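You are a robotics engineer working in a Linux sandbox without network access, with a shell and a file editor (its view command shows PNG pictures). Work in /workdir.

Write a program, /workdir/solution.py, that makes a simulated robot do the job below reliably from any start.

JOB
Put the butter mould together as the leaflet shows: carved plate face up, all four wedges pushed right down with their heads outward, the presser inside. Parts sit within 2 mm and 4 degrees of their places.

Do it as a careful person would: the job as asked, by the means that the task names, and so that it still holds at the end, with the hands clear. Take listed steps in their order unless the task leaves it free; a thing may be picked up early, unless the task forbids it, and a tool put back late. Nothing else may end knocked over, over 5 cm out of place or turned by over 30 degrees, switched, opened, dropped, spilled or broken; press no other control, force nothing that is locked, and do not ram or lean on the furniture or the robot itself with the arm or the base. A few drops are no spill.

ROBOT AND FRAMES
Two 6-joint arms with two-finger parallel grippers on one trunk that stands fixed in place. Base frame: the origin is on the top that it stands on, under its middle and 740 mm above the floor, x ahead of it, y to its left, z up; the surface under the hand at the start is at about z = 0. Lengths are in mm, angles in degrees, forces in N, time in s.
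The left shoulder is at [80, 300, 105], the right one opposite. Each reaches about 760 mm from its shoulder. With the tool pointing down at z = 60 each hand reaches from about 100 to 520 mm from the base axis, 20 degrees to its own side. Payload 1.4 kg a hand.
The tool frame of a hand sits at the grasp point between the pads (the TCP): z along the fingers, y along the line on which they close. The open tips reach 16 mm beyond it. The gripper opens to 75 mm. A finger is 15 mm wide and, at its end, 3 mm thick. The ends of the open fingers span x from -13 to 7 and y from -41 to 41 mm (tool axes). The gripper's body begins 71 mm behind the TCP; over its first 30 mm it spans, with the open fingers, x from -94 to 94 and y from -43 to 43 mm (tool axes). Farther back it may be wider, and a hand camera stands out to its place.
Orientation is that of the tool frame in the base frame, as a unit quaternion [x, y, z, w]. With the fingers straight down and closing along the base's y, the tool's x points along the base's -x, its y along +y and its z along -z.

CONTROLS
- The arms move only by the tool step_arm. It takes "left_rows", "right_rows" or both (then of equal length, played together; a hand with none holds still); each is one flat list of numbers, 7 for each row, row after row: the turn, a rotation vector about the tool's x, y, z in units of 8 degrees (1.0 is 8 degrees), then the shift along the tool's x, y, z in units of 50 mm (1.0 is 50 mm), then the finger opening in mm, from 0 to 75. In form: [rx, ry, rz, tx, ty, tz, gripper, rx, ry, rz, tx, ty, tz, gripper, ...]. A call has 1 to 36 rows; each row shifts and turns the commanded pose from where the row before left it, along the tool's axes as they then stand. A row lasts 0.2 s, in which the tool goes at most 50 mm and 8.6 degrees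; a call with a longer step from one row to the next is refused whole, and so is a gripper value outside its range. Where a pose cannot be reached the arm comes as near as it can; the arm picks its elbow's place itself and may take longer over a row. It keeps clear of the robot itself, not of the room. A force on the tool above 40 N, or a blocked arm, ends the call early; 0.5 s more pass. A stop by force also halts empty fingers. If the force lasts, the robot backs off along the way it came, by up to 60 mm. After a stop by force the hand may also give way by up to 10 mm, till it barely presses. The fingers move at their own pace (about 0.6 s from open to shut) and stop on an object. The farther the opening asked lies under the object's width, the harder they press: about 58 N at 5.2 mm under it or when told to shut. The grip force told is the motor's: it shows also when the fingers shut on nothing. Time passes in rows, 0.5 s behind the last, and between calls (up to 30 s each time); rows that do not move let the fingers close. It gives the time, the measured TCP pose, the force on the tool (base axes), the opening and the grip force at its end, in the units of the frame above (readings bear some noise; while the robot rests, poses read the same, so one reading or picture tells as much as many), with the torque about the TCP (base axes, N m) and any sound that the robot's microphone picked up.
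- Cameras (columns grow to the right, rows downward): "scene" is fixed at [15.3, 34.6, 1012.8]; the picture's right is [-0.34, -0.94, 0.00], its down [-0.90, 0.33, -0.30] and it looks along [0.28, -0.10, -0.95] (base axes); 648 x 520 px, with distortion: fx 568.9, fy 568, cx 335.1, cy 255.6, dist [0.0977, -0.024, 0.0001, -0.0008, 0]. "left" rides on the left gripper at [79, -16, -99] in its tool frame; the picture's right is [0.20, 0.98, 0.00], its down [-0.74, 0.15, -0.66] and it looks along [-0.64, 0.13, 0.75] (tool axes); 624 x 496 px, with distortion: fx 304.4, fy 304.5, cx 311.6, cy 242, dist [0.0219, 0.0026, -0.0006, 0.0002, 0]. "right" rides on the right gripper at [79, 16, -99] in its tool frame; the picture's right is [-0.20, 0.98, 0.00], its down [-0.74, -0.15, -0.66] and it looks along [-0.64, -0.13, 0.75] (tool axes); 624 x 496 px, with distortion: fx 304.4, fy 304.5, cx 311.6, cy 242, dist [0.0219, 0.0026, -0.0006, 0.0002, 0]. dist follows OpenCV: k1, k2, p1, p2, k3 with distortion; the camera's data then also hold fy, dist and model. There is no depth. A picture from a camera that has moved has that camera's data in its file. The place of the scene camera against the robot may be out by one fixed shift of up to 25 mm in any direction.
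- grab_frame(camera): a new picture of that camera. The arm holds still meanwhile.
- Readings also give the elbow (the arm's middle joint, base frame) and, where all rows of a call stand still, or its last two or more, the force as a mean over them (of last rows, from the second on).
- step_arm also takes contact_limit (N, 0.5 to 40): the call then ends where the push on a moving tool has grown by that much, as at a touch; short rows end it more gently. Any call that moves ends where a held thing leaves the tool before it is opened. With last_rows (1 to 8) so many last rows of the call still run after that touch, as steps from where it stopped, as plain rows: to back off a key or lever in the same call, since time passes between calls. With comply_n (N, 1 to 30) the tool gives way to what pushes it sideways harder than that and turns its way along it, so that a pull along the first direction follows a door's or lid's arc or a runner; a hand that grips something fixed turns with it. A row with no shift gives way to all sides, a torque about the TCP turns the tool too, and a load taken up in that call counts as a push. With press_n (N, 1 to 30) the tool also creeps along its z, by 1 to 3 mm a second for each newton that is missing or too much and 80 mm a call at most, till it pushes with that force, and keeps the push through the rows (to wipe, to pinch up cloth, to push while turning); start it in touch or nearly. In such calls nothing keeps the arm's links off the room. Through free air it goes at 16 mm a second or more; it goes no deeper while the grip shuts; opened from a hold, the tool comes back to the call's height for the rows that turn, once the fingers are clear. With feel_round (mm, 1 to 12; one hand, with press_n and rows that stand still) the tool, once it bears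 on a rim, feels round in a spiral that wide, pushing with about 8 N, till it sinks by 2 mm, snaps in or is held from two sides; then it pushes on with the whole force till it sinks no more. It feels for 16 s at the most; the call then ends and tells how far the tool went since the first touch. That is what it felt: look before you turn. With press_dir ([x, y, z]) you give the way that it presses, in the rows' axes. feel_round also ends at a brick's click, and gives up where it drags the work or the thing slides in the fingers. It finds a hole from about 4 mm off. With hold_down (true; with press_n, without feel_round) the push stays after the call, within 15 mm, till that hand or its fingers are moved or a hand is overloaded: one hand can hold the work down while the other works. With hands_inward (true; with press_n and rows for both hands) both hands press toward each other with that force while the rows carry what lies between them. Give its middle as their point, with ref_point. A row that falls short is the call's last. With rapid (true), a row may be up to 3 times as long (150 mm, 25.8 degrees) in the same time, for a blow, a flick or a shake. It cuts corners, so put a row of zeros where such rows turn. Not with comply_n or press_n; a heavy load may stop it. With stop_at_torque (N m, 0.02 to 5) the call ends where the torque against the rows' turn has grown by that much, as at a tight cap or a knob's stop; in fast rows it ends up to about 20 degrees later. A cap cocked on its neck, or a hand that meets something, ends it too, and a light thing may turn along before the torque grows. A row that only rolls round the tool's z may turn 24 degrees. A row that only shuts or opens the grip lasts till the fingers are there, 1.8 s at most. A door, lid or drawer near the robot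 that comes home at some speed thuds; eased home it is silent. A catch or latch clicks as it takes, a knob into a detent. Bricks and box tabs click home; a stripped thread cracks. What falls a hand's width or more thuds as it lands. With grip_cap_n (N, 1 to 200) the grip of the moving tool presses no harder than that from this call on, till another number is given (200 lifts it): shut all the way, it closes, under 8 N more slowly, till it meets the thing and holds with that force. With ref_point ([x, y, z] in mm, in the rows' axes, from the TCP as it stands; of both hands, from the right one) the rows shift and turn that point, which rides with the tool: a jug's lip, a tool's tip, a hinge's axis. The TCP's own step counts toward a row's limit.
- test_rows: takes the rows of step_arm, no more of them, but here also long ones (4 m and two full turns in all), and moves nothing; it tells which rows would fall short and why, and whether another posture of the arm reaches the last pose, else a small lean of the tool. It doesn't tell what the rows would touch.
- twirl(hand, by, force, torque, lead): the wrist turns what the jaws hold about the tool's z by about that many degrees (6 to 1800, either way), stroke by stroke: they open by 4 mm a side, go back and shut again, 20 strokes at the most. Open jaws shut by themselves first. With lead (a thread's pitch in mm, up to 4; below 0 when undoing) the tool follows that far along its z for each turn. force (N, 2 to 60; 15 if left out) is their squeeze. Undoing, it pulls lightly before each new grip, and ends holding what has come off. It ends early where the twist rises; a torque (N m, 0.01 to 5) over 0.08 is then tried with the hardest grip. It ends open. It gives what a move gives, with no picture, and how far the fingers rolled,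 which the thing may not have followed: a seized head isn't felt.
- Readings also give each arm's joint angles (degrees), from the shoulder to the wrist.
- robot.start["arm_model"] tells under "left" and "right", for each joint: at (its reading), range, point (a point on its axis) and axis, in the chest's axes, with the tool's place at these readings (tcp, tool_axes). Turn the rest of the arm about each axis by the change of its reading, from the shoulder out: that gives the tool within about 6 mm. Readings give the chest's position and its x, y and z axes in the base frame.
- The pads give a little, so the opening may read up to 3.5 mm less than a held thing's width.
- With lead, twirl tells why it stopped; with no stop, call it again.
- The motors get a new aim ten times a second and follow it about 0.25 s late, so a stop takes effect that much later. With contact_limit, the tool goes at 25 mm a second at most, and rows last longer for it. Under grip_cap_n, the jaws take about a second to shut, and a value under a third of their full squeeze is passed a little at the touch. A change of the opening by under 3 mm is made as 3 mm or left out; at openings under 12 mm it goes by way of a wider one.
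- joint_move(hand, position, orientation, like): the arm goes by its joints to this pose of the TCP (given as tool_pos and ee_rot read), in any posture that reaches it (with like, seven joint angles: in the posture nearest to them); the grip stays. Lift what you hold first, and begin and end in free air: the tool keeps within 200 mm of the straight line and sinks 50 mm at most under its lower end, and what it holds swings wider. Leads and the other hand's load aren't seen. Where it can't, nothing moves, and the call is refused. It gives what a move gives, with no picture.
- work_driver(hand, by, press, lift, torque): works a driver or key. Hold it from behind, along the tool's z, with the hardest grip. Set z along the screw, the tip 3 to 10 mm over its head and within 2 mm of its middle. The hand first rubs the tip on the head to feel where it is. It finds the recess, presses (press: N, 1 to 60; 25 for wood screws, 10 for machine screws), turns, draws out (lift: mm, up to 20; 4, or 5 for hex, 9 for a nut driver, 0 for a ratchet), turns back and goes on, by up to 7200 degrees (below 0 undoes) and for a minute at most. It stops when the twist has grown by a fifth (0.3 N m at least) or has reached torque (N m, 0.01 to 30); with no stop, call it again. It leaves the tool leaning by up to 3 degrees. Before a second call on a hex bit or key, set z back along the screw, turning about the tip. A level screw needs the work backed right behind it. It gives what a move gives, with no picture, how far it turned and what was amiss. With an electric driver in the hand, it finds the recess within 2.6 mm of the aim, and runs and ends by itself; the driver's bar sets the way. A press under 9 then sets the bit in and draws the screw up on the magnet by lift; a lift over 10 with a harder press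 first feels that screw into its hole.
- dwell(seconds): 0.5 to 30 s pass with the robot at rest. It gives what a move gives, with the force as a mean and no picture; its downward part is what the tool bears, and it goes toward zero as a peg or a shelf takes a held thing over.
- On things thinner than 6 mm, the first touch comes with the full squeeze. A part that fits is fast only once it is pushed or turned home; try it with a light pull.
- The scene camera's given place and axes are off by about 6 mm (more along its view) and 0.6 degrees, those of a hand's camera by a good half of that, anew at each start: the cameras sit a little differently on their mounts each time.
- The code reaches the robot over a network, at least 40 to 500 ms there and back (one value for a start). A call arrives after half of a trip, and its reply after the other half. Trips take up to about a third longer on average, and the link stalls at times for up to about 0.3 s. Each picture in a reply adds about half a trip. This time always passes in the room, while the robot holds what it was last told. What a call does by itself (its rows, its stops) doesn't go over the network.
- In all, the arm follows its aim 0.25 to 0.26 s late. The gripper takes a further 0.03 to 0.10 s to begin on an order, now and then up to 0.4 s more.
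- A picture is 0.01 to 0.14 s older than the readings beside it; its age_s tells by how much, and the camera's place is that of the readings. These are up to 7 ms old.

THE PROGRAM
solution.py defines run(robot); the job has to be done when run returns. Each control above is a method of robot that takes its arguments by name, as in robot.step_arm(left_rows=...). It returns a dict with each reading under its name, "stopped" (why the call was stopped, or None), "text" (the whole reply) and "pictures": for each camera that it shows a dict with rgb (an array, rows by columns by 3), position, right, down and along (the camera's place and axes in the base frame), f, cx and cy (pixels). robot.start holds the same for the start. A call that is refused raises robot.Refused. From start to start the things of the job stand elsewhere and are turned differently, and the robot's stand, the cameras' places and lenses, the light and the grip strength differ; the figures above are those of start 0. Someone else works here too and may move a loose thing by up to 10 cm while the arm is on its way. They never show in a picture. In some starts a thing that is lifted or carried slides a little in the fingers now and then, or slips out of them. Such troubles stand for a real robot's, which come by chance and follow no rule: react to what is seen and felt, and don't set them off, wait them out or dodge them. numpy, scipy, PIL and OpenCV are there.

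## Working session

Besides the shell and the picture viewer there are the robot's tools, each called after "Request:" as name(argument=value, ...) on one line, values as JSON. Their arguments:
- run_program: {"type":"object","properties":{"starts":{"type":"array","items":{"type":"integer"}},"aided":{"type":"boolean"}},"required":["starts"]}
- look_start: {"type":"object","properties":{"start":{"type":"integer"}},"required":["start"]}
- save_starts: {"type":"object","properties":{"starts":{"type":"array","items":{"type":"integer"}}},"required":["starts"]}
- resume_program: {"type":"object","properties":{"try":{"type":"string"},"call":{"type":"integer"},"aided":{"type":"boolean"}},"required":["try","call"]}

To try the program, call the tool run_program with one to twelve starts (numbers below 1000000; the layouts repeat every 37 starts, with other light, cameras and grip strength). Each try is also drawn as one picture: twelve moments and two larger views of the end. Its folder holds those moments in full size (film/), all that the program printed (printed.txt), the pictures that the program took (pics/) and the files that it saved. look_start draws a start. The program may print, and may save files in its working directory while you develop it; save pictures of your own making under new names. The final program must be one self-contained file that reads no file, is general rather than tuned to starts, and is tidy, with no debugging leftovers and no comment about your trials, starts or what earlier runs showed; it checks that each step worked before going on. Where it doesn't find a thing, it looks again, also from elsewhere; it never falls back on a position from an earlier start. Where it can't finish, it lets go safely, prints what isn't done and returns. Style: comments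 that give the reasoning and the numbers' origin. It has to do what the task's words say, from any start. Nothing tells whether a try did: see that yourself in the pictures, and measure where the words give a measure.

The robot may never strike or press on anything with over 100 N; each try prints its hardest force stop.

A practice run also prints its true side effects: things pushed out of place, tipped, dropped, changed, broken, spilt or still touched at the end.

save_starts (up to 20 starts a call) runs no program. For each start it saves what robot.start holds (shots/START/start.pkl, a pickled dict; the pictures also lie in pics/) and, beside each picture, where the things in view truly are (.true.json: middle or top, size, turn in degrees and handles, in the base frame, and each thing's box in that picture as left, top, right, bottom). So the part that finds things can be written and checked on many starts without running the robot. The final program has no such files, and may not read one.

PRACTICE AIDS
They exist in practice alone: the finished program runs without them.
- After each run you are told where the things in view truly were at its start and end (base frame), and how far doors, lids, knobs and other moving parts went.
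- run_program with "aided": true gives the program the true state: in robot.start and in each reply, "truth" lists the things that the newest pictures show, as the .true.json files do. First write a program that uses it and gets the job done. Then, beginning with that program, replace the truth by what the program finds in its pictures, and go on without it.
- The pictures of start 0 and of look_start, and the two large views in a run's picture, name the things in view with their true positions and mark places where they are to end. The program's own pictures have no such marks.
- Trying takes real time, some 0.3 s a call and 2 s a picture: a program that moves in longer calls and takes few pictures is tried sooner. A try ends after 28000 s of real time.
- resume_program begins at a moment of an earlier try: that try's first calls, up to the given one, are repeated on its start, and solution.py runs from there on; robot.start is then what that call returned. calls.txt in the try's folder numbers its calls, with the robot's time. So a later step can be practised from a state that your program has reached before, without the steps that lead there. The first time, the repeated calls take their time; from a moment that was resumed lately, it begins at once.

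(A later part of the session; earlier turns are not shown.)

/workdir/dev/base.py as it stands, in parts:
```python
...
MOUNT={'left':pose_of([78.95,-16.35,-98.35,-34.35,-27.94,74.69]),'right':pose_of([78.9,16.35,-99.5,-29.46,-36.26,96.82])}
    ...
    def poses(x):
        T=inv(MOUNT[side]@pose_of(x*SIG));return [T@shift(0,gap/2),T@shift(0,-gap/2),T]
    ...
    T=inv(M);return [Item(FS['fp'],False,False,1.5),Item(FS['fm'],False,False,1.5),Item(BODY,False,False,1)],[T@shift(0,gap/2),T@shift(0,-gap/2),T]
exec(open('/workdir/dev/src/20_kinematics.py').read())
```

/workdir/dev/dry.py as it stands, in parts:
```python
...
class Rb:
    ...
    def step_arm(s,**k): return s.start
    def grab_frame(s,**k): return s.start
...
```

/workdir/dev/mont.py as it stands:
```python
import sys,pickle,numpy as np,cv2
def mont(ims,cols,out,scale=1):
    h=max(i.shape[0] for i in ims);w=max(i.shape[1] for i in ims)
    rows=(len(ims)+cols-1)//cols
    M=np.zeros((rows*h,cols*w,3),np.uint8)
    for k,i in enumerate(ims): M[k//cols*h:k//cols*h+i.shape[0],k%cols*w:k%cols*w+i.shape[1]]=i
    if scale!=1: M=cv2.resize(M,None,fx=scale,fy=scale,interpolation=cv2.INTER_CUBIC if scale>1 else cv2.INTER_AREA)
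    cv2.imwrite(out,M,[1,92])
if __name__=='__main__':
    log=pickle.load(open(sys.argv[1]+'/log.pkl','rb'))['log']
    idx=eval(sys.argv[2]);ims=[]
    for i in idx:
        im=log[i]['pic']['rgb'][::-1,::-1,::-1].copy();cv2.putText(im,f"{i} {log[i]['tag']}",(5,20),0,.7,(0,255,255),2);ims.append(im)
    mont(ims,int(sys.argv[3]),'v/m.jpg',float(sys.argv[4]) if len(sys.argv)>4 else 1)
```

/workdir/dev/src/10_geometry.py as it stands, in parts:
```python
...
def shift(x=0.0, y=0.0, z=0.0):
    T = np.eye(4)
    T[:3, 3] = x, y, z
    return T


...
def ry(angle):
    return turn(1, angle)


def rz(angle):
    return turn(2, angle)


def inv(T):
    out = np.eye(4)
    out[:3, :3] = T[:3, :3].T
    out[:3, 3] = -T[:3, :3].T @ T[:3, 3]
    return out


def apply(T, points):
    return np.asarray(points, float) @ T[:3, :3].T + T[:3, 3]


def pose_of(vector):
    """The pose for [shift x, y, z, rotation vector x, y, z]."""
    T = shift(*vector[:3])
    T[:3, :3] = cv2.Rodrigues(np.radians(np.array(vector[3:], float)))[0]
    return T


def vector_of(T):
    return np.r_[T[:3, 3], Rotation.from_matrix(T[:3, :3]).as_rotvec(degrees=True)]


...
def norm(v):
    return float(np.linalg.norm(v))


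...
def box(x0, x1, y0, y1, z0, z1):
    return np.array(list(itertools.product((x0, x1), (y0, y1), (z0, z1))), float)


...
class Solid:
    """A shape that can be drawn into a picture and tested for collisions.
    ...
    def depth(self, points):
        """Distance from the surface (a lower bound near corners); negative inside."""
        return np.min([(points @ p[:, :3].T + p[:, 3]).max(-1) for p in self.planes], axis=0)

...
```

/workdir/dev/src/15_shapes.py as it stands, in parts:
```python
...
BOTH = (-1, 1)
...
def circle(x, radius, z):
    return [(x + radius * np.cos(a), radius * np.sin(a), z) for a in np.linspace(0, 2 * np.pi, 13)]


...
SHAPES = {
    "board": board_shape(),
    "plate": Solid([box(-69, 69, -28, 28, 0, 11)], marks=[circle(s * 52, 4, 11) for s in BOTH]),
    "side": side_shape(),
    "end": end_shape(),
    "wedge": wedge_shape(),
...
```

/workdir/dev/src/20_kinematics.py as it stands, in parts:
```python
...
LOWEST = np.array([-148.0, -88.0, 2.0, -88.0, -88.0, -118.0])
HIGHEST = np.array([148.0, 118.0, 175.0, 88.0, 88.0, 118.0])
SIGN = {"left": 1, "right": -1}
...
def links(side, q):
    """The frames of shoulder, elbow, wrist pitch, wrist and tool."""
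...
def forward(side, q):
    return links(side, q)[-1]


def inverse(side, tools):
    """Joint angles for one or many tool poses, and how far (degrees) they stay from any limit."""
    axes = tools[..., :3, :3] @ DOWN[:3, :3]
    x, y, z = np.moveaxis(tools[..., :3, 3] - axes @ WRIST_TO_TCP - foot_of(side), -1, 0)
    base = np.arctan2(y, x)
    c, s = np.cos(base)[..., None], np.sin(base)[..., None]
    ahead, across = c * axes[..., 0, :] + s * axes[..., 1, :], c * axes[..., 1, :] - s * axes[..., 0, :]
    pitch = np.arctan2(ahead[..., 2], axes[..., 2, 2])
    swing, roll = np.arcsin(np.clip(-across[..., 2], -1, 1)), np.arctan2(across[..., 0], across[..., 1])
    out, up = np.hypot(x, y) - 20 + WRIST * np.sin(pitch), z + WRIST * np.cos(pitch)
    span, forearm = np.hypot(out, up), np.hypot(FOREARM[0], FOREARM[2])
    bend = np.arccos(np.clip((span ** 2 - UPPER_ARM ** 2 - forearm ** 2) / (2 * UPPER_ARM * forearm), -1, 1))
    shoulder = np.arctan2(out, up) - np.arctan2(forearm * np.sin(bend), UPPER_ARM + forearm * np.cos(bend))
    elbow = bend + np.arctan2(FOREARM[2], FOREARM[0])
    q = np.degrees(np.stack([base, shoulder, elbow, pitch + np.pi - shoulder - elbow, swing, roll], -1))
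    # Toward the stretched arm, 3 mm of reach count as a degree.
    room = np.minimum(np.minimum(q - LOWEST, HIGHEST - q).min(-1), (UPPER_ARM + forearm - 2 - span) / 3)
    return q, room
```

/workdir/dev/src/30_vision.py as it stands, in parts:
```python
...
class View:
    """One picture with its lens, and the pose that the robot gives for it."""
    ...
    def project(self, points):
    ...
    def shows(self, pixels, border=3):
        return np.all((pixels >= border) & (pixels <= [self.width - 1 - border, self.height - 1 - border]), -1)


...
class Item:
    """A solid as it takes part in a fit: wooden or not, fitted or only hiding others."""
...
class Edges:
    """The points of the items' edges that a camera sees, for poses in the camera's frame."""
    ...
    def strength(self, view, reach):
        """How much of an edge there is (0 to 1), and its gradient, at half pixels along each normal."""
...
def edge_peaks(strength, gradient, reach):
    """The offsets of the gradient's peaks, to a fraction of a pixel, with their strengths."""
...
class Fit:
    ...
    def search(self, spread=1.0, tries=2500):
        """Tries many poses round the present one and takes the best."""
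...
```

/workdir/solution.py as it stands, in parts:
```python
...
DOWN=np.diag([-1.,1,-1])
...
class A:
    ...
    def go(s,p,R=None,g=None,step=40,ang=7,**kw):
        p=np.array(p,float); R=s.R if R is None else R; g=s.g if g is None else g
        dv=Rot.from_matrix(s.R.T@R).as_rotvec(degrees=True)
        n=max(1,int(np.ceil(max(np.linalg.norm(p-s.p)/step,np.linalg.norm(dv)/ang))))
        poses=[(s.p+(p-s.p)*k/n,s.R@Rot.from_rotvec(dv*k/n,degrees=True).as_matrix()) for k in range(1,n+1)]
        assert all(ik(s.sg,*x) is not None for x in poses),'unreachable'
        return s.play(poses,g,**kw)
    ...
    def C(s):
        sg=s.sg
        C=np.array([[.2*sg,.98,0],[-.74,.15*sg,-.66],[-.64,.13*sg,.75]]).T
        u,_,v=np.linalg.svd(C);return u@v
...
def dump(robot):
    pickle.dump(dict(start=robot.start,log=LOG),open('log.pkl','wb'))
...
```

View /workdir/v/m.jpg

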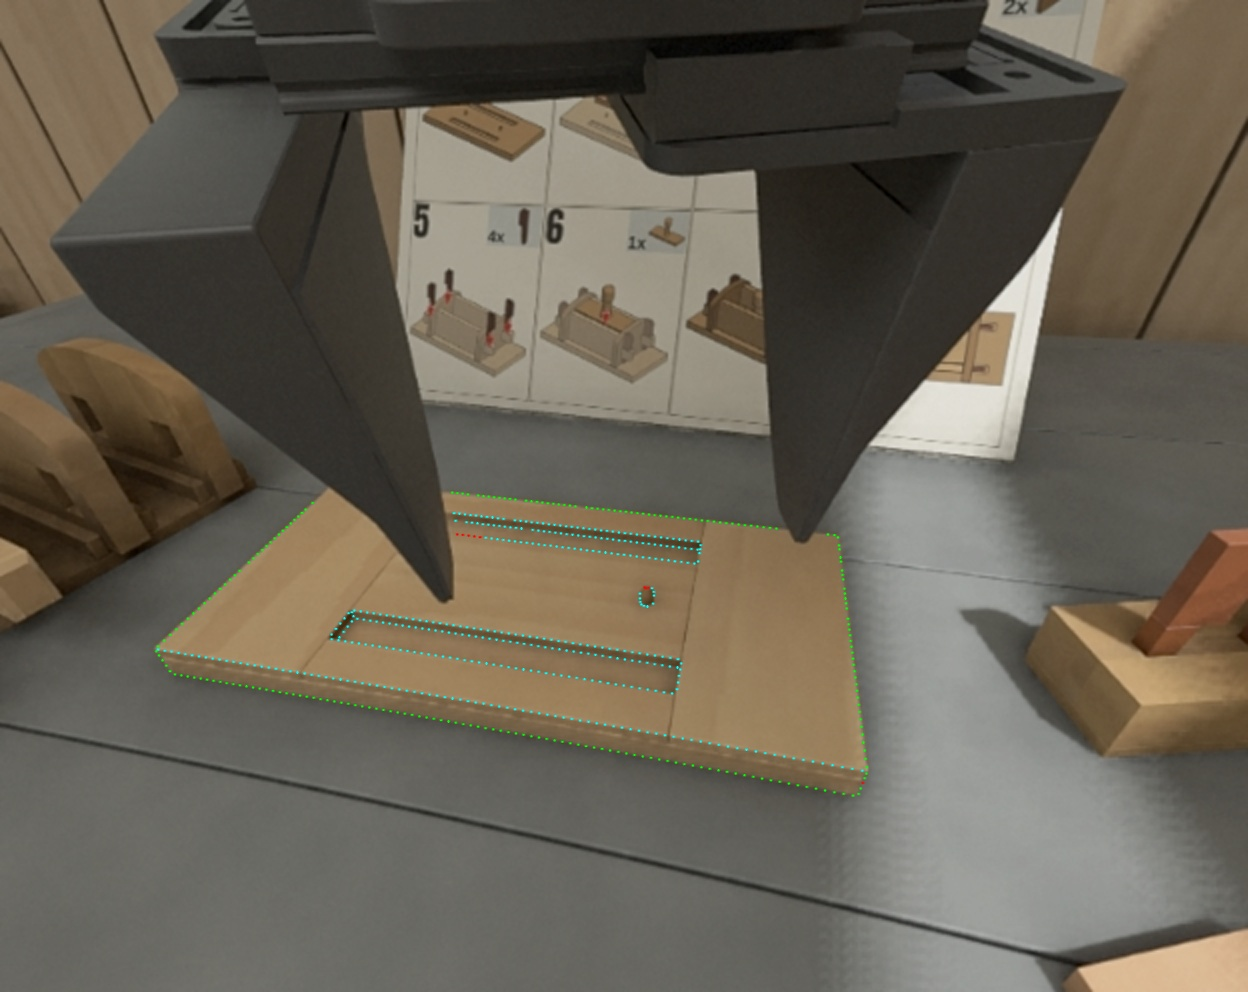

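```bash
cd /workdir; python3 - <<'E'
import re
p='dev/src/20_kinematics.py'
s=open(p).read()
s=s.replace('''def inverse(side, tools):
    """Joint angles for one or many tool poses, and how far (degrees) they stay from any limit."""''','''def inverse(side, tools, offsets=0.0):
    """Joint readings for one or many tool poses, and how far (degrees) they stay from any limit.

    offsets are what the true angles have beyond their readings.
    """''')
s=s.replace('''    # Toward the stretched arm''','''    q = q - offsets
    # Toward the stretched arm''')
open(p,'w').write(s)
E
cat >> dev/src/15_shapes.py <<'E'


def finger_shape(sign):
    """A finger in the tool's frame, with its pad at y = 0. Levels: z, near edge, far edge, pad, back."""
    levels = [(14, 6.7, -4, -0.3, 2.5), (1.2, 6.9, -17.4, 0.1, 4.6), (-13.2, 7.2, -28.6, 0.5, 7),
              (-43.3, 7.3, -52.1, 1.4, 19.4), (-54, 7.4, -60.5, 1.7, 23.8)]
    rings = [box(far, near, sign * pad, sign * back, z, z)[::2] for z, near, far, pad, back in levels]
    return Solid([np.vstack(pair) for pair in zip(rings, rings[1:])], step=1.5)


def grid(x0, x1, y0, y1, z0, z1, step=12):
    """Points on the faces of a box."""
    axes = [np.linspace(a, b, int(np.ceil(abs(b - a) / step)) + 1) for a, b in ((x0, x1), (y0, y1), (z0, z1))]
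    points = np.array(list(itertools.product(*axes)))
    return points[((points == (x0, y0, z0)) | (points == (x1, y1, z1))).any(1)]


FINGERS = {sign: finger_shape(sign) for sign in BOTH}
# What of the gripper's body may stand between its camera and the work.
BODY = Solid([box(-94, 12, -66, 66, -100, -54)], edges=False)
TIP = 16.0  # how far the fingertips reach beyond the TCP
E
cat > dev/src/40_world.py <<'E'

# ---------------------------------------------------------------------------
# What is known: the arms' errors and the things' places, in one Kalman filter
# ---------------------------------------------------------------------------


class Unknown:
    """Six numbers that pictures correct. This one is a pose, corrected in its own frame."""

    def moved(self, value, delta):
        return value @ pose_of(delta)


class Offsets(Unknown):
    def moved(self, value, delta):
        return value + delta


class Thing(Unknown):
    """A thing with its pose in its parent's frame: the table (None), another thing or a hand."""

    def __init__(self, kind, values):
        self.kind, self.solid, self.values = kind, SHAPES[kind], values
        self.parent, self.seat = None, None

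    @property
    def known(self):
        return self in self.values and (not isinstance(self.parent, Thing) or self.parent.known)

    @property
    def held(self):
        return isinstance(self.parent, Hand)

    def moved(self, value, delta):
        # A held thing shifts and turns about the pads.
        return pose_of(delta) @ value if self.held else value @ pose_of(delta)

    def pose(self, values=None):
        values = values or self.values
        return values[self] if self.parent is None else self.parent.pose(values) @ values[self]


class Belief:
    """The values of all unknowns, and their joint covariance."""

    def __init__(self):
        self.values, self.slots, self.covariance = {}, {}, np.zeros((0, 0))

    def declare(self, key, value, spread):
        """Starts afresh with this value, give or take spread."""
        if key not in self.slots:
            self.slots[key] = len(self.covariance) + np.arange(6)
            self.covariance = np.pad(self.covariance, (0, 6))
        self.values[key] = value
        self.fade(key, 0.0, spread)

    def fade(self, key, keep, spread):
        """Keeps that share of the unknown's error and adds new doubt to it."""
        slot = self.slots[key]
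        self.covariance[slot] *= keep
        self.covariance[:, slot] *= keep
        self.covariance[slot, slot] += np.square(spread)

    def loosen(self, key, spread):
        self.fade(key, 1.0, spread)

    def whiten(self, keys):
        """A matrix that turns independent unit errors in these keys into errors of all unknowns."""
        slots = np.concatenate([self.slots[key] for key in keys])
        variances, axes = np.linalg.eigh(self.covariance[np.ix_(slots, slots)])
        counts = variances > 1e-4
        return self.covariance[:, slots] @ (axes[:, counts] / np.sqrt(variances[counts]))

    def tried(self, keys, delta):
        return {**self.values, **{key: key.moved(self.values[key], delta[self.slots[key]]) for key in keys}}

    def absorb(self, gain, x, information):
        self.values.update(self.tried(list(self.values), gain @ x))
        self.covariance -= gain @ (np.eye(len(x)) - np.linalg.inv(information)) @ gain.T
E
cat > dev/src/50_hand.py <<'E'

# ---------------------------------------------------------------------------
# One arm. Poses outside this class are true poses; the robot's readings
# differ from them by joint offsets, which the pictures reveal.
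# ---------------------------------------------------------------------------

# The readings are "mostly 2 to 6 degrees" off, most of it in the wrist.
OFFSET_SPREAD = np.array([1.0, 1.5, 2.0, 2.5, 2.5, 4.0])
# What the offsets leave unexplained: backlash and bending (mm, degrees).
SLACK_SPREAD = np.array([1.5, 1.5, 1.5, 0.4, 0.4, 0.4])
# A hand camera sits off its given place by a good half of 6 mm and 0.6 degrees.
MOUNT_SPREAD = np.array([2.0, 2.0, 4.0, 0.35, 0.35, 0.35])
# mm in a row of 0.2 s; the robot allows 50 mm and 8.6 degrees.
FAST, SLOW, CREEP = 42.0, 10.0, 3.0
MOST_TURN = 7.5


class Interrupted(Exception):
    """The robot ended a move early."""


class Hand:
    def __init__(self, robot, side, belief):
        self.robot, self.side, self.belief, self.values = robot, side, belief, belief.values
        self.note(robot.start)
        self.aim, self.opening, self.load = self.q.copy(), 75.0, None
        self.droop = np.zeros(6)   # how far the aim must lie beyond the joints, through weight and friction
        self.q_seen = self.q.copy()
        self.given_mount = inv(forward(side, self.q)) @ View(robot.start["pictures"][side]).given
        self.offsets, self.slack, self.mount = Offsets(), Unknown(), Unknown()
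        belief.declare(self.offsets, np.zeros(6), OFFSET_SPREAD)
        belief.declare(self.slack, np.eye(4), SLACK_SPREAD)
        belief.declare(self.mount, self.given_mount, MOUNT_SPREAD)
        # The offsets are such that the fingertips are only "some millimetres" off.
        gain = belief.whiten([self.offsets])
        slopes = np.array([forward(side, self.q + 0.01 * column)[:3, 3] - forward(side, self.q)[:3, 3]
                           for column in gain[belief.slots[self.offsets]].T]).T / 0.01
        belief.absorb(gain, np.zeros(6), np.eye(6) + slopes.T @ slopes / 6.0 ** 2)

    def note(self, reply):
        read = shift(*reply[self.side + "_tool_pos"])
        read[:3, :3] = Rotation.from_quat(reply[self.side + "_ee_rot"]).as_matrix()
        self.q, self.gap = inverse(self.side, read)[0], reply[self.side + "_finger_gap"]

    def pose(self, values=None, q=None):
        values = values or self.values
        return forward(self.side, (self.q if q is None else q) + values[self.offsets]) @ values[self.slack]

    def camera(self, values=None):
        return self.pose(values) @ (values or self.values)[self.mount]

    def joints(self, tools):
        return inverse(self.side, tools @ inv(self.values[self.slack]), self.values[self.offsets])

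    def points(self, opening):
        """Points on the fingers, the body, the wrist motor and the camera, in the tool's frame."""
        y = -17 * SIGN[self.side]
        parts = [grid(-94, 12, -45, 45, -101, -62), grid(-76, -12, -32, 32, -200, -101, 25),
                 grid(70, 106, y - 17, y + 17, -123, -84), grid(0, 70, y / 2, y / 2, -125, -125)]
        for sign in BOTH:
            finger = np.vstack([FINGERS[sign].points[::3], box(-4, 7, 0, 3 * sign, TIP, TIP)])
            parts += [finger + (0, sign * opening / 2, 0)]
        return np.vstack(parts)

    def picture(self):
        """A new picture; its place also tells how far the joints have crept since the last reading."""
        view = View(self.robot.grab_frame(camera=self.side)["pictures"][self.side])
        self.q = inverse(self.side, view.given @ inv(self.given_mount))[0]
        keep = 0.8 * np.exp(-np.abs(self.q - self.q_seen).max() / 40)
        self.values[self.slack] = pose_of(keep * vector_of(self.values[self.slack]))
        self.belief.fade(self.slack, keep, SLACK_SPREAD * np.sqrt(1 - keep ** 2))
        self.q_seen = self.q.copy()
        return view

    def play(self, aims, **options):
        """Gives the joints these aims, one for each row."""
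        for first in range(0, len(aims), 36):
            rows = []
            for aim in aims[first:first + 36]:
                step = vector_of(inv(forward(self.side, self.aim)) @ forward(self.side, aim))
                rows += [*step[3:] / 8, *step[:3] / 50, self.opening]
                self.aim = aim
            reply = self.robot.step_arm(**{self.side + "_rows": [float(x) for x in rows]}, **options)
            self.note(reply)
            short = [key for key in reply if "out of reach" in key]
            if reply["stopped"] or short:
                self.aim = self.q.copy()
                raise Interrupted(reply["stopped"] or short[0])

    def follow(self, path, speed=FAST, free=True):
        """Moves the joints along a closely sampled path, easing in and out.

        A move that ends free of any touch shows how far the joints lag behind their aim.
        """
        path = np.vstack([self.aim, np.clip(np.array(path) + self.droop, LOWEST + 0.3, HIGHEST - 0.3)])
        tools = [forward(self.side, q) for q in path]
        steps = np.array([vector_of(inv(a) @ b) for a, b in zip(tools, tools[1:])])
        lengths = np.maximum(np.linalg.norm(steps[:, :3], axis=1) / speed,
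                             np.linalg.norm(steps[:, 3:], axis=1) / min(MOST_TURN, speed / 2))
        along = np.r_[0, np.cumsum(lengths + 1e-6)]
        for count in itertools.count(1):
            pace = np.minimum(np.minimum(np.arange(count) + 1, count - np.arange(count)) / 3, 1)
            if pace.sum() >= along[-1] * (1 if speed > CREEP else 0.5):
                break
        marks = np.cumsum(pace) / pace.sum() * along[-1]
        self.play(np.array([np.interp(marks, along, column) for column in path.T]).T)
        if free:
            self.droop = np.clip(self.aim - self.q, -3, 3)

    def line(self, *goals):
        """The joints' path for straight moves of the tool through these poses."""
        path, here = [], self.pose(q=self.aim - self.droop)
        for goal in goals:
            step = vector_of(inv(here) @ goal)
            count = int(max(norm(step[:3]) / 8, norm(step[3:]) / 3)) + 1
            path += [here @ pose_of(step * k / count) for k in range(1, count + 1)]
            here = goal
        q, room = self.joints(np.array(path))
        if room.min() < -1:
            raise Interrupted("out of reach")
        return q

    def move(self, *goals, speed=SLOW, free=True):
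        self.follow(self.line(*goals), speed, free)

    def settle(self, goal, tolerance=0.7, tries=3):
        """Moves until the readings agree with the goal: friction stops the joints up to 2 mm short."""
        for _ in range(tries):
            self.move(goal)
            if norm(self.pose()[:3, 3] - goal[:3, 3]) < tolerance:
                return

    def grip(self, opening):
        self.opening = opening
        self.play([self.aim])

    def relax(self):
        """Takes the aim back to where the tool stands, so that it no longer pushes."""
        self.follow([self.q], SLOW, free=False)

    def lifted(self, tool, height):
        """The joints for the tool raised by so much, leaning outward as little as the arm's reach allows."""
        q, room = self.joints(tool)
        about = shift(*tool[:3, 3]) @ rz(q[0])
        leaning = shift(z=height) @ about @ LEANS @ inv(about) @ tool
        joints, rooms = self.joints(leaning)
        good = np.flatnonzero(rooms > min(3.0, room - 0.5))
        return joints[good[0]] if len(good) else None


LEANS = np.array([ry(-angle) for angle in np.arange(0, 75, 0.5)])
E
python3 - <<'E'
exec(open('/workdir/dev/base.py').read())
for q in ([20,-35,60,80,0,0],[20,-30,75,85,0,0],[0,-20,80,85,0,0],[0,-15,95,85,0,0],[0,-25,100,85,0,0],[0,-10,70,85,0,0],[0,-30,110,85,0,0]):
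    L=links('left',q);T=L[-1]
    print(q,'elbow',L[1][:3,3],'tcp',T[:3,3],'z',T[:3,2],'cam',(T@MOUNT['left'])[:3,3])
E
```

```text
[20, -35, 60, 80, 0, 0] elbow [-63.5  255.05 321.26] tcp [190.07 347.34 463.98] z [ 0.91  0.33 -0.26] cam [ 87.19 292.5  413.17]
[20, -30, 75, 85, 0, 0] elbow [-45.25 261.69 333.63] tcp [224.05 359.71 361.16] z [ 0.72  0.26 -0.64] cam [111.15 301.22 363.9 ]
[0, -20, 80, 85, 0, 0] elbow [-10.29 300.   353.08] tcp [273.64 300.   305.5 ] z [ 0.57  0.   -0.82] cam [152.56 283.65 340.78]
[0, -15, 95, 85, 0, 0] elbow [ 11.67 300.   360.  ] tcp [262.21 300.   218.18] z [ 0.26  0.   -0.97] cam [160.5  283.65 292.75]
[0, -25, 100, 85, 0, 0] elbow [-31.57 300.   344.27] tcp [230.38 300.   224.82] z [ 0.34  0.   -0.94] cam [122.55 283.65 290.24]
[0, -10, 70, 85, 0, 0] elbow [ 34.16 300.   364.99] tcp [318.09 300.   317.41] z [ 0.57  0.   -0.82] cam [197.01 283.65 352.69]
[0, -30, 110, 85, 0, 0] elbow [-52.   300.   333.63] tcp [198.54 300.   191.81] z [ 0.26  0.   -0.97] cam [ 96.82 283.65 266.38]
```

```bash
cd /workdir; cat > dev/src/60_bench.py <<'E'

# ---------------------------------------------------------------------------
# The bench: two hands, the things, looking at them and getting past them
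# ---------------------------------------------------------------------------

STOCK = {"board": 1, "plate": 1, "side": 2, "end": 2, "wedge": 4, "presser": 1, "block": 1, "rack": 1}
PARKED = np.array([15.0, -30.0, 95.0, 85.0, 0.0, 0.0])  # folded over the arm's own foot (left arm)
ABOVE_ALL = 112.0  # the assembled mould's wedges stand 93 mm high
SEEN = 0.6         # the share of a thing's edges that must be found where they are expected


def flat(mm, degrees):
    """The doubt about a thing that lies on something level."""
    return np.array([mm, mm, 0, 0, 0, degrees])


class Bench:
    def __init__(self, robot):
        self.robot, self.belief = robot, Belief()
        self.hands = [Hand(robot, side, self.belief) for side in SIGN]
        self.things = [Thing(kind, self.belief.values) for kind, count in STOCK.items() for _ in range(count)]
        self.board, self.block, self.rack = (self.all(kind)[0] for kind in ("board", "block", "rack"))
        for hand in self.hands:
            self.calibrate_mount(hand, View(robot.start["pictures"][hand.side]))

    def all(self, kind):
        return [thing for thing in self.things if thing.kind == kind]

    def put(self, thing, parent, pose, spread):
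        thing.parent = parent
        self.belief.declare(thing, pose, spread)

    def other(self, hand):
        return self.hands[hand is self.hands[0]]

    # -- looking ------------------------------------------------------------

    def fit(self, view, hand, fitted, hiding=(), fingers=False):
        """Sets up the fit of some things, or of the fingers, to a picture of this hand's camera."""
        things = [*fitted, *hiding]
        keys = [hand.mount] if fingers else [hand.offsets, hand.slack, hand.mount, *fitted]
        keys += {thing.parent: 0 for thing in fitted if isinstance(thing.parent, Thing) and thing.parent not in keys}
        gain = self.belief.whiten(keys)
        items = [Item(thing.solid, thing in fitted) for thing in things]
        items += [Item(FINGERS[sign], fingers, False, 1.2) for sign in BOTH] + [Item(BODY, False, False)]

        def poses_of(x):
            values = self.belief.tried(keys, gain @ x)
            eye, tool = inv(hand.camera(values)), inv(values[hand.mount])
            return ([eye @ thing.pose(values) for thing in things]
                    + [tool @ shift(y=sign * hand.gap / 2) for sign in BOTH] + [tool])

        fit = Fit(view, items, poses_of, gain.shape[1])
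        fit.gain = gain
        return fit

    def accept(self, fit):
        self.belief.absorb(fit.gain, fit.x, fit.information)

    def calibrate_mount(self, hand, view):
        """The open fingers' outlines show how the camera sits on the hand."""
        fit = self.fit(view, hand, [], fingers=True).search().polish()
        if fit.support[:2].min() > SEEN:
            self.accept(fit)

    def in_view(self, view, hand):
        eye = inv(hand.camera())
        found = []
        for thing in self.things:
            if thing.known:
                corners = apply(eye @ thing.pose(), thing.solid.corners)
                if np.any((corners[:, 2] > 30) & view.shows(view.project(corners), -30)):
                    found.append(thing)
        return found

    def look(self, hand, doubtful=()):
        """Takes a picture and corrects what is known. Returns the things that were seen where expected.

        The held thing and the doubtful ones are sought one by one, once the
        others have shown where the camera is.
        """
        view = hand.picture()
        things = self.in_view(view, hand)
        for thing in things:
            if thing.parent is None:
                self.belief.loosen(thing, flat(0.2, 0.05))
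            elif thing.held:
                self.belief.loosen(thing, np.full(6, 0.15))
        singles = [thing for thing in things if thing.held or thing in doubtful]
        seen = self.match(view, hand, [thing for thing in things if thing not in singles], things)
        for thing in singles:
            seen += self.match(view, hand, [thing], things)
        return seen

    def match(self, view, hand, fitted, things):
        """Fits things to the picture, leaving out those that turn out not to be there."""
        while fitted:
            fit = self.fit(view, hand, fitted, [thing for thing in things if thing not in fitted]).search().polish()
            there = [thing for thing, support in zip(fitted, fit.support) if support > SEEN]
            if all(thing in there or count < 10 for thing, count in zip(fitted, fit.count)):
                self.accept(fit)
                return [thing for thing, count in zip(fitted, fit.count) if thing in there and count >= 20]
            fitted = there
        return []

    # -- keeping clear ------------------------------------------------------

    def clearance(self, points, ignore=(), far=40.0):
        """The least distance of points from the things that are not held, up to far."""
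        least = far
        for thing in self.things:
            if thing.known and not thing.held and thing not in ignore:
                local = apply(inv(thing.pose()), points)
                low, high = thing.solid.corners.min(0) - least, thing.solid.corners.max(0) + least
                near = local[np.all((local > low) & (local < high), axis=-1)]
                if len(near):
                    least = min(least, thing.solid.depth(near).min())
        return least

    def moving_points(self, hand):
        points = hand.points(max(hand.gap, hand.opening))
        if hand.load:
            points = np.vstack([points, apply(self.belief.values[hand.load], hand.load.solid.points[::3])])
        return points

    def rise(self, hand, tool, points, lowest):
        """The joints' path straight up from a pose, till all of the points are above lowest."""
        path = []
        for height in np.arange(0, 400, 8.0):
            q = hand.lifted(tool, height)
            if q is None:
                break
            path.append(q)
            if apply(hand.pose(q=q), points)[:, 2].min() > lowest:
                break
        return path

    def cross(self, hand, q):
        """Lifts the hand over everything and takes it to these joint angles."""
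        up = self.rise(hand, hand.pose(), self.moving_points(hand), ABOVE_ALL)
        start = up[-1] if up else hand.q
        count = int(np.abs(q - start).max() / 3) + 2
        hand.follow([*up, *np.linspace(start, q, count)])

    def park(self, hand):
        q = PARKED * [SIGN[hand.side], 1, 1, 1, 1, 1]
        if np.abs(hand.q - q).max() > 5:
            self.cross(hand, q)

    def go_above(self, hand, tool):
        """Takes the hand to a safe height over a pose, with the other one out of its way."""
        self.park(self.other(hand))
        self.cross(hand, self.rise(hand, tool, self.moving_points(hand), ABOVE_ALL)[-1])

    def sink(self, hand, tool, height):
        """Comes down from above till the hand is that high over a pose."""
        above = hand.pose()[2, 3] - tool[2, 3]
        path = [hand.lifted(tool, h) for h in np.linspace(above, height, int(abs(above - height) / 8) + 2)]
        hand.follow([q for q in path if q is not None], 2 * SLOW)
E
cat > dev/src/70_plan.py <<'E'

# ---------------------------------------------------------------------------
# Planning: which hand takes which part, how, and to which seat
# ---------------------------------------------------------------------------


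class Grip:
    """The tool's pose in a part's frame. Leaning about the closing line is what extends an arm's reach."""

    def __init__(self, point, yaw, lean, width, opening, toward_camera=0.0, penalty=0.0):
        self.pose = shift(*point) @ rz(yaw) @ shift(-toward_camera) @ ry(lean) @ DOWN
        self.width, self.opening, self.cost = width, opening, (lean / 20) ** 2 + penalty


def grips_of(kind):
    leans = range(-65, 41, 5)
    if kind == "plate":
        return [Grip((0, 0, TIP + 1.5), yaw, lean, 56, 75) for yaw in (0, 180) for lean in leans]
    if kind == "side":
        # Held 15 mm off its middle, a side shows its near tenon to the camera.
        return [Grip((0, 0, 60), yaw, lean, 15, 32, 15) for yaw in (0, 180) for lean in leans]
    if kind == "end":
        return [Grip((0, 0, 66), yaw, lean, 14, 30, 5) for yaw in (0, 180) for lean in leans]
    if kind == "wedge":
        return ([Grip((10, 0, 70), yaw, lean, 7, 25) for yaw in (0, 180) for lean in leans]
                + [Grip((9.5, 0, 70), yaw, lean, 19, 32, penalty=1) for yaw in (90, 270) for lean in leans])
    if kind == "presser":
        return [Grip((0, 0, 74), yaw, lean, 28, 55) for yaw in range(0, 360, 15) for lean in leans]
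    return []


GRIPS = {kind: grips_of(kind) for kind in STOCK}
# How far a part must rise, without turning, to come free of where it stands.
LIFT = {"plate": 15, "side": 18, "end": 18, "wedge": 30, "presser": 15, "block": 15}


class Seat:
    """A part's place on the board: its poses there (two where it fits either way round),
    and the shifts by which it comes in, from hovering to being let go."""

    def __init__(self, kind, place, yaws, way_in):
        self.kind, self.poses = kind, [shift(*place) @ rz(yaw) for yaw in yaws]
        self.way_in = [shift(*step) for step in way_in]


WEDGE_SEATED = GROOVE_FLOOR + TENON_TOP - 37.8  # the head then rests on the tenon
SEATS = (
    [Seat("plate", (0, 0, BOARD_TOP), (0, 180), [(0, 0, 18), (0, 0, 0)])]
    + [Seat("side", (0, y * SIDE_Y, GROOVE_FLOOR), (0, 180), [(0, 0, 24), (0, 0, 0)]) for y in BOTH]
    + [Seat("end", (x * 77, 0, BOARD_TOP), (90, 270), [(x * 50, 0, 10), (x * 50, 0, 0), (0, 0, 0)]) for x in BOTH]
    + [Seat("wedge", (x * 84, y * SIDE_Y, WEDGE_SEATED), (90 - 90 * x,), [(x * 3, 0, 45), (0, 0, 15)])
       for x in BOTH for y in BOTH]
    + [Seat("presser", (0, 0, PLATE_TOP), (0, 180), [(0, 0, 72), (0, 0, 0)])])


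class Plan:
    def __init__(self, cost, hand, part, grip, seat, pose):
        self.cost, self.hand, self.part, self.grip, self.seat, self.pose = cost, hand, part, grip, seat, pose


def room_for(hand, poses, grips):
    """For each grip, how far the joints stay from their limits with the part at all these poses."""
    tools = np.array(poses)[:, None] @ np.array([grip.pose for grip in grips])
    return hand.joints(tools)[1].min(0)


def hand_fits(bench, hand, part, grip, poses):
    points = apply(grip.pose, hand.points(grip.opening))
    points = np.vstack([apply(pose, points) for pose in poses])
    own = part.solid.depth(apply(grip.pose, hand.points(grip.opening))).min()
    return points[:, 2].min() > 0.5 and own > 2 and bench.clearance(points, [part], 3.0) > 2


def plan_for(bench, part, seat):
    """The easiest way for one hand to take the part to the seat, or None."""
    grips, here, board = GRIPS[part.kind], part.pose(), bench.board.pose()
    taking = [here, shift(z=LIFT[part.kind]) @ here]
    options = []
    for hand, pose in itertools.product(bench.hands, seat.poses):
        placing = [board @ step @ pose for step in seat.way_in]
        for grip, room in zip(grips, room_for(hand, taking + placing, grips)):
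            if room > 2:
                options.append((Plan(grip.cost + 12 / room, hand, part, grip, seat, pose), placing))
    for plan, placing in sorted(options, key=lambda option: option[0].cost):
        if hand_fits(bench, plan.hand, part, plan.grip, [here] + placing):
            return plan
    return None


def best_plan(bench, kind):
    """The next move of a step. Like parts go to whichever seats leave the easiest moves for all of them."""
    parts = [part for part in bench.all(kind) if part.seat is None]
    seats = [seat for seat in SEATS if seat.kind == kind and all(part.seat is not seat for part in bench.things)]
    plans = {(part, seat): plan_for(bench, part, seat) for part in parts for seat in seats}
    choices = [[plans[pair] for pair in zip(parts, order)] for order in itertools.permutations(seats)]
    best = min(choices, key=lambda choice: sum(plan.cost if plan else 100 for plan in choice))
    return min(filter(None, best), key=lambda plan: plan.cost, default=None)
E
cat > dev/src/80_job.py <<'E'

# ---------------------------------------------------------------------------
# The job
# ---------------------------------------------------------------------------

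IN_HAND = np.array([1.5, 0.7, 1.5, 1.5, 1.5, 1.5])


def take(bench, plan):
    hand, part, grip = plan.hand, plan.part, plan.grip
    hand.opening = grip.opening
    bench.go_above(hand, part.pose() @ grip.pose)
    bench.look(hand)
    bench.sink(hand, part.pose() @ grip.pose, 34)
    bench.look(hand)
    bench.sink(hand, part.pose() @ grip.pose, 12)
    hand.settle(shift(z=3) @ part.pose() @ grip.pose, 1.0)
    bench.look(hand)
    hand.settle(part.pose() @ grip.pose, 1.0)
    before = inv(hand.pose()) @ part.pose()
    hand.grip(0)
    error = vector_of(before @ grip.pose)
    print("grip error", error, "gap", hand.gap)
    bench.put(part, hand, pose_of(error * [1, 0, 1, 0, 1, 0]) @ inv(grip.pose), IN_HAND)
    hand.load = part
    hand.move(shift(z=LIFT[part.kind]) @ hand.pose())
    bench.look(hand)


def tool_for(bench, plan, step):
    """Where the tool must be for the held part to be at its seat, shifted by step."""
    return bench.board.pose() @ step @ plan.pose @ inv(bench.belief.values[plan.part])


def miss_of(bench, plan):
    """The part's shift and turn from its seat, in the board's axes."""
    pose = inv(bench.board.pose()) @ plan.part.pose()
    return np.r_[pose[:3, 3] - plan.pose[:3, 3], vector_of(pose @ inv(plan.pose))[3:]]


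def line_up(bench, plan, step, tolerance=0.6):
    for _ in range(4):
        plan.hand.settle(tool_for(bench, plan, step), 0.5)
        bench.look(plan.hand)
        miss = miss_of(bench, plan) - np.r_[step[:3, 3], 0, 0, 0]
        print("line up", miss)
        if norm(miss[:2]) < tolerance and abs(miss[5]) < 0.4:
            break


def bring(bench, plan):
    hand = plan.hand
    bench.go_above(hand, tool_for(bench, plan, plan.seat.way_in[0]))
    bench.look(hand)
    bench.sink(hand, tool_for(bench, plan, plan.seat.way_in[0]), 3)
    bench.look(hand)


def let_go(bench, plan):
    hand, part = plan.hand, plan.part
    hand.relax()
    hand.grip(min(75, plan.grip.width + 14))
    hand.load = None
    bench.put(part, bench.board, plan.pose, np.array([1.5, 1.5, 2, 1.5, 1.5, 1.5]))
    part.seat = plan.seat
    hand.follow(bench.rise(hand, hand.pose(), hand.points(75), 100), SLOW)
    hand.grip(75)
    bench.look(hand, [part])
    print("placed", part.kind, miss_of(bench, plan))
E
cat > dev/debug.py <<'E'

# ===== development only =====
import pickle, time
np.set_printoptions(suppress=True, precision=2, linewidth=170)
DBG = dict(n=0, fits=[], log=[])
def overlay_all(view, fits, z=2, gamma=.75):
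    im = (255*(np.clip(view.rgb[:,:,::-1],0,255)/255.)**gamma).astype(np.uint8)
    im = cv2.resize(im,None,fx=z,fy=z,interpolation=cv2.INTER_CUBIC)
    for fit in fits:
        if not hasattr(fit,'edges'): continue
        e = Edges(view, fit.items, fit._poses, 3)
        if not len(e.pixels): continue
        o,w = edge_peaks(*e.strength(view,3),3); m = (w*np.exp(-.5*(o/.6)**2)).max(1)
        for (u,v),mm,b in zip((e.pixels+.5)*z-.5,m,e.bare):
            cv2.circle(im,(int(u*8),int(v*8)),5,((0,255,0) if b else (255,255,0)) if mm>.15 else (0,0,255),-1,cv2.LINE_AA,3)
    return np.ascontiguousarray(im[::-1,::-1])
_polish = Fit.polish
def polish(self,*a,**k):
    _polish(self,*a,**k); self._poses = self.poses_of(self.x); DBG['fits'].append(self); return self
Fit.polish = polish
_accept = Bench.accept
def accept(self, fit):
    fit._ok = True; _accept(self, fit)
Bench.accept = accept
_picture = Hand.picture
def picture(self):
    DBG['view'] = _picture(self); return DBG['view']
Hand.picture = picture
KIND = {id(v):k for k,v in SHAPES.items()}
_look = Bench.look
def look(self, hand, *a, **k):
    DBG['fits'] = []; t0 = time.process_time()
    seen = _look(self, hand, *a, **k)
    n = DBG['n']; DBG['n'] += 1
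    txt = ' | '.join(('' if hasattr(f,'_ok') else 'REJ ')+' '.join('%s %d/%.2f'%(KIND.get(id(i.solid),'f')[:3],c,s) for i,c,s in zip(f.items,f.count,f.support) if i.fitted and c) for f in DBG['fits'][-8:])
    print('  look %d %s call %d (%.1fs) %s'%(n,hand.side[0],DBG.get('calls',0),time.process_time()-t0,txt))
    fits = [f for f in DBG['fits'] if hasattr(f,'_ok')]
    last = [f for f in DBG['fits'] if not hasattr(f,'_ok') and sum(i.fitted for i in f.items)==1][-2:]
    cv2.imwrite('look%03d.jpg'%n, overlay_all(DBG['view'], fits+last), [1,80])
    V = self.belief.values
    DBG['log'].append(dict(n=n, side=hand.side, call=DBG.get('calls',0), pic=DBG.get('pic'), q=hand.q.copy(), gap=hand.gap, camera=hand.camera(), mount=V[hand.mount], offsets=V[hand.offsets],
        things=[(t.kind, t.pose(), t.held) for t in self.things if t.known], truth=DBG.get('truth')))
    return seen
Bench.look = look
class Spy:
    def __init__(s, robot): s.r = robot; s.start = robot.start; s.Refused = robot.Refused
    def __getattr__(s, name):
        f = getattr(s.r, name)
        def call(**k):
            r = f(**k); DBG['calls'] = DBG.get('calls',0)+1
            if name == 'grab_frame': DBG['pic'] = {a:b for a,b in r['pictures'][k['camera']].items() if a!='rgb'}
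            else: DBG['reply'] = r
            if r.get('truth'): DBG['truth'] = r['truth']
            if r.get('stopped'): print('   STOPPED', DBG['calls'], r['stopped'])
            for key in r:
                if 'sound' in key or 'hear' in key: print('   SOUND', DBG['calls'], key, r[key])
            return r
        return call
def truth_pose(t):
    n=t['name'];c=t['centre'];T=shift(c[0],c[1],t['foot_top_z'][0])@rz(t['yaw'])
    k={'mould board':'board','carved plate':'plate','mould side':'side','arched mould end':'end','wedge':'wedge','butter presser':'presser','wedge block':'block','drying rack':'rack','butter mould leaflet':'leaflet'}[n]
    if k=='end': T=T@rz(90)
    if k=='wedge': T=T@shift(-10)
    return k,T
def force(hand): return np.array(DBG['reply'][hand.side+'_wrist_force'])
def truth_survey(bench, truth):
    P = dict(truth_pose(t) for t in truth)
    for k in ('board','plate','presser','block','rack'): bench.put(bench.all(k)[0], None, P[k], flat(2,1))
    for t,x in zip(bench.all('side')+bench.all('end'), RACK_SLOTS): bench.put(t, bench.rack, shift(x,0,RACK_FLOOR)@rz(90), np.array([2,.7,.2,1,.1,.5]))
    for t,p in zip(bench.all('wedge'), WEDGE_TIPS_IN_BLOCK): bench.put(t, bench.block, shift(*p), np.array([1,.5,.5,1,1.5,1.5]))
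_run = run
def run(robot):
    try: _run(Spy(robot))
    finally: pickle.dump(DBG['log'], open('log.pkl','wb'))
E
cat > dev/build.py <<'E'
import glob,sys
s=''.join(open(f).read()+'\n' for f in sorted(glob.glob('/workdir/dev/src/*.py'))).rstrip('\n')+'\n'
while '\n\n\n\n' in s: s=s.replace('\n\n\n\n','\n\n\n')
for f in sys.argv[1:]: s+=open('/workdir/dev/'+f+'.py').read()
compile(s,'solution.py','exec')
open('/workdir/solution.py','w').write(s)
E
cat > dev/x1.py <<'E'
def lower(bench, plan, gap):
    hand=plan.hand
    line_up(bench, plan, shift(z=gap))
    for z in (gap-4,0,-4):
        hand.move(tool_for(bench, plan, shift(z=z)), speed=CREEP, free=False); print('down',z, miss_of(bench,plan), force(hand))
    bench.look(hand); print('seen', miss_of(bench,plan))
    if miss_of(bench,plan)[2]>2:
        for r in (2,3,4):
            z=miss_of(bench,plan)[2]-3
            hand.move(*[tool_for(bench,plan,shift(r*np.cos(a),r*np.sin(a),z)) for a in np.arange(13)*np.pi/6],tool_for(bench,plan,shift(0,0,-3)),speed=CREEP,free=False)
            print('circle',r,miss_of(bench,plan),force(hand))
            if miss_of(bench,plan)[2]<2: break
        bench.look(hand); print('seen', miss_of(bench,plan))
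def run(robot):
    bench=Bench(robot); truth_survey(bench, robot.start['truth'])
    for kind,gap in (('plate',11),('side',8),('side',8)):
        plan=best_plan(bench,kind); print('PLAN',kind,plan.hand.side,plan.cost)
        take(bench,plan); bring(bench,plan); lower(bench,plan,gap); let_go(bench,plan)
    for h in bench.hands: bench.park(h); print(h.side,bench.belief.values[h.offsets])
E
python3 dev/build.py x1 debug
cat > dev/dry.py <<'E'
"""Runs solution.py on an ideal robot without pictures: catches typos and reach errors."""
import sys,pickle,os,numpy as np
from scipy.spatial.transform import Rotation
os.makedirs('/tmp/dry',exist_ok=True)
g={};exec(compile(open('/workdir/solution.py').read(),'/workdir/solution.py','exec'),g)
S=int(sys.argv[1]);start=pickle.load(open(f'/workdir/shots/{S}/start.pkl','rb'));start['truth']=pickle.load(open('/workdir/dev/layouts.pkl','rb'))[S%37]
os.chdir('/tmp/dry')
class Rb:
    class Refused(Exception): pass
    def __init__(s):
        s.start=start;s.r={k:v for k,v in start.items() if k not in('pictures','truth')};s.r['stopped']=None;s.T={};s.n=0
        for sd in('left','right'):
            T=g['shift'](*start[sd+'_tool_pos']);T[:3,:3]=Rotation.from_quat(start[sd+'_ee_rot']).as_matrix();s.T[sd]=T
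        s.M={sd:g['inv'](s.T[sd])@g['View'](start['pictures'][sd]).given for sd in s.T}
    def step_arm(s,**k):
        for sd in s.T:
            for r in np.reshape(k.get(sd+'_rows',[]),(-1,7)):
                assert np.linalg.norm(r[:3])*8<=8.6 and np.linalg.norm(r[3:6])<=1,r
                s.T[sd]=s.T[sd]@g['pose_of'](np.r_[r[3:6]*50,r[:3]*8]);s.r[sd+'_finger_gap']=r[6];s.r['t']+=.2
                assert g['inverse'](sd,s.T[sd])[1]>-.5,g['inverse'](sd,s.T[sd])
            s.r[sd+'_tool_pos']=list(s.T[sd][:3,3]);s.r[sd+'_ee_rot']=list(Rotation.from_matrix(s.T[sd][:3,:3]).as_quat())
        return dict(s.r)
    def grab_frame(s,camera):
        p=dict(start['pictures'][camera]);C=s.T[camera]@s.M[camera];p.update(rgb=p['rgb']*0,position=C[:3,3],right=C[:3,0],down=C[:3,1],along=C[:3,2])
        return {'pictures':{camera:p},'stopped':None}
r=Rb();g['run'](r);print('t',r.r['t'])
E
python3 dev/dry.py 0 2>&1 | tail -40
```

```text
seen [ 0.  0. -4.  0. -0. -0.]
  look 8 r call 27 (0.4s) REJ boa 314/0.00 sid 74/0.00 end 66/0.00 end 40/0.00 rac 283/0.00 | REJ pla 134/0.00
placed plate [0. 0. 0. 0. 0. 0.]
PLAN side left 1.6665360234131823
  look 9 l call 30 (0.4s) REJ sid 192/0.00 sid 141/0.00 end 155/0.00 end 91/0.00 rac 313/0.00
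  look 10 l call 32 (0.5s) REJ sid 207/0.00 sid 142/0.00 end 171/0.00 end 49/0.00 rac 352/0.00
  look 11 l call 35 (0.4s) REJ sid 239/0.00 sid 127/0.00 end 171/0.00 end 10/0.00 rac 302/0.00
grip error [ 0. -0. -0.  0.  0. -0.] gap 0.0
  look 12 l call 39 (0.4s) REJ sid 162/0.00 end 171/0.00 end 24/0.00 rac 334/0.00 | REJ sid 158/0.00
  look 13 l call 41 (0.4s) REJ boa 264/0.00 pla 84/0.00 blo 16/0.00 | REJ sid 158/0.00
  look 14 l call 43 (0.5s) REJ boa 298/0.00 pla 100/0.00 | REJ sid 158/0.00
  look 15 l call 45 (0.4s) REJ boa 287/0.00 pla 111/0.00 | REJ sid 158/0.00
line up [ 0.  0.  0.  0. -0. -0.]
down 4 [ 0. -0.  4.  0. -0. -0.] [ 0.5  0.1 -0.2]
down 0 [ 0. -0. -0.  0. -0. -0.] [ 0.5  0.1 -0.2]
down -4 [-0. -0. -4.  0. -0. -0.] [ 0.5  0.1 -0.2]
  look 16 l call 49 (0.4s) REJ boa 279/0.00 pla 106/0.00 | REJ sid 109/0.00
seen [ 0.  0. -4.  0. -0. -0.]
  look 17 l call 54 (0.4s) REJ boa 286/0.00 pla 116/0.00 wed 33/0.00 wed 14/0.00 wed 3/0.00 pre 8/0.00 blo 86/0.00 | REJ sid 193/0.00
placed side [ 0. -0.  0.  0.  0.  0.]
PLAN side left 3.4938381534152207
  look 18 l call 56 (0.3s) REJ sid 159/0.00 end 130/0.00 end 118/0.00 rac 443/0.00
  look 19 l call 58 (0.4s) REJ sid 180/0.00 end 166/0.00 end 145/0.00 rac 504/0.00
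  look 20 l call 61 (0.5s) REJ sid 219/0.00 end 176/0.00 end 114/0.00 rac 531/0.00
grip error [ 0.  0.  0. -0. -0.  0.] gap 0.0
  look 21 l call 65 (0.4s) REJ end 171/0.00 end 145/0.00 rac 476/0.00 | REJ sid 164/0.00
  look 22 l call 67 (0.7s) REJ boa 67/0.00 pla 66/0.00 sid 107/0.00 wed 48/0.00 wed 35/0.00 wed 33/0.00 wed 25/0.00 pre 16/0.00 blo 100/0.00 | REJ sid 164/0.00
  look 23 l call 69 (0.5s) REJ boa 25/0.00 pla 116/0.00 sid 144/0.00 wed 51/0.00 wed 32/0.00 wed 8/0.00 wed 1/0.00 blo 68/0.00 | REJ sid 164/0.00
  look 24 l call 71 (0.5s) REJ boa 24/0.00 pla 134/0.00 sid 159/0.00 wed 52/0.00 wed 16/0.00 wed 4/0.00 blo 68/0.00 | REJ sid 164/0.00
line up [ 0.  0.  0.  0. -0. -0.]
down 4 [-0.  0.  4. -0.  0. -0.] [ 0.5  0.1 -0.2]
down 0 [-0.  0.  0. -0.  0. -0.] [ 0.5  0.1 -0.2]
down -4 [-0.  0. -4. -0.  0. -0.] [ 0.5  0.1 -0.2]
  look 25 l call 75 (0.5s) REJ boa 47/0.00 pla 157/0.00 sid 155/0.00 wed 45/0.00 wed 10/0.00 blo 63/0.00 | REJ sid 115/0.00
seen [ 0.  0. -4.  0. -0. -0.]
  look 26 l call 80 (0.4s) REJ boa 30/0.00 pla 98/0.00 sid 123/0.00 wed 53/0.00 wed 38/0.00 wed 35/0.00 wed 30/0.00 pre 102/0.00 blo 85/0.00 | REJ sid 135/0.00
placed side [0. 0. 0. 0. 0. 0.]
left [0. 0. 0. 0. 0. 0.]
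right [0. 0. 0. 0. 0. 0.]
t 60.00000000000031
```

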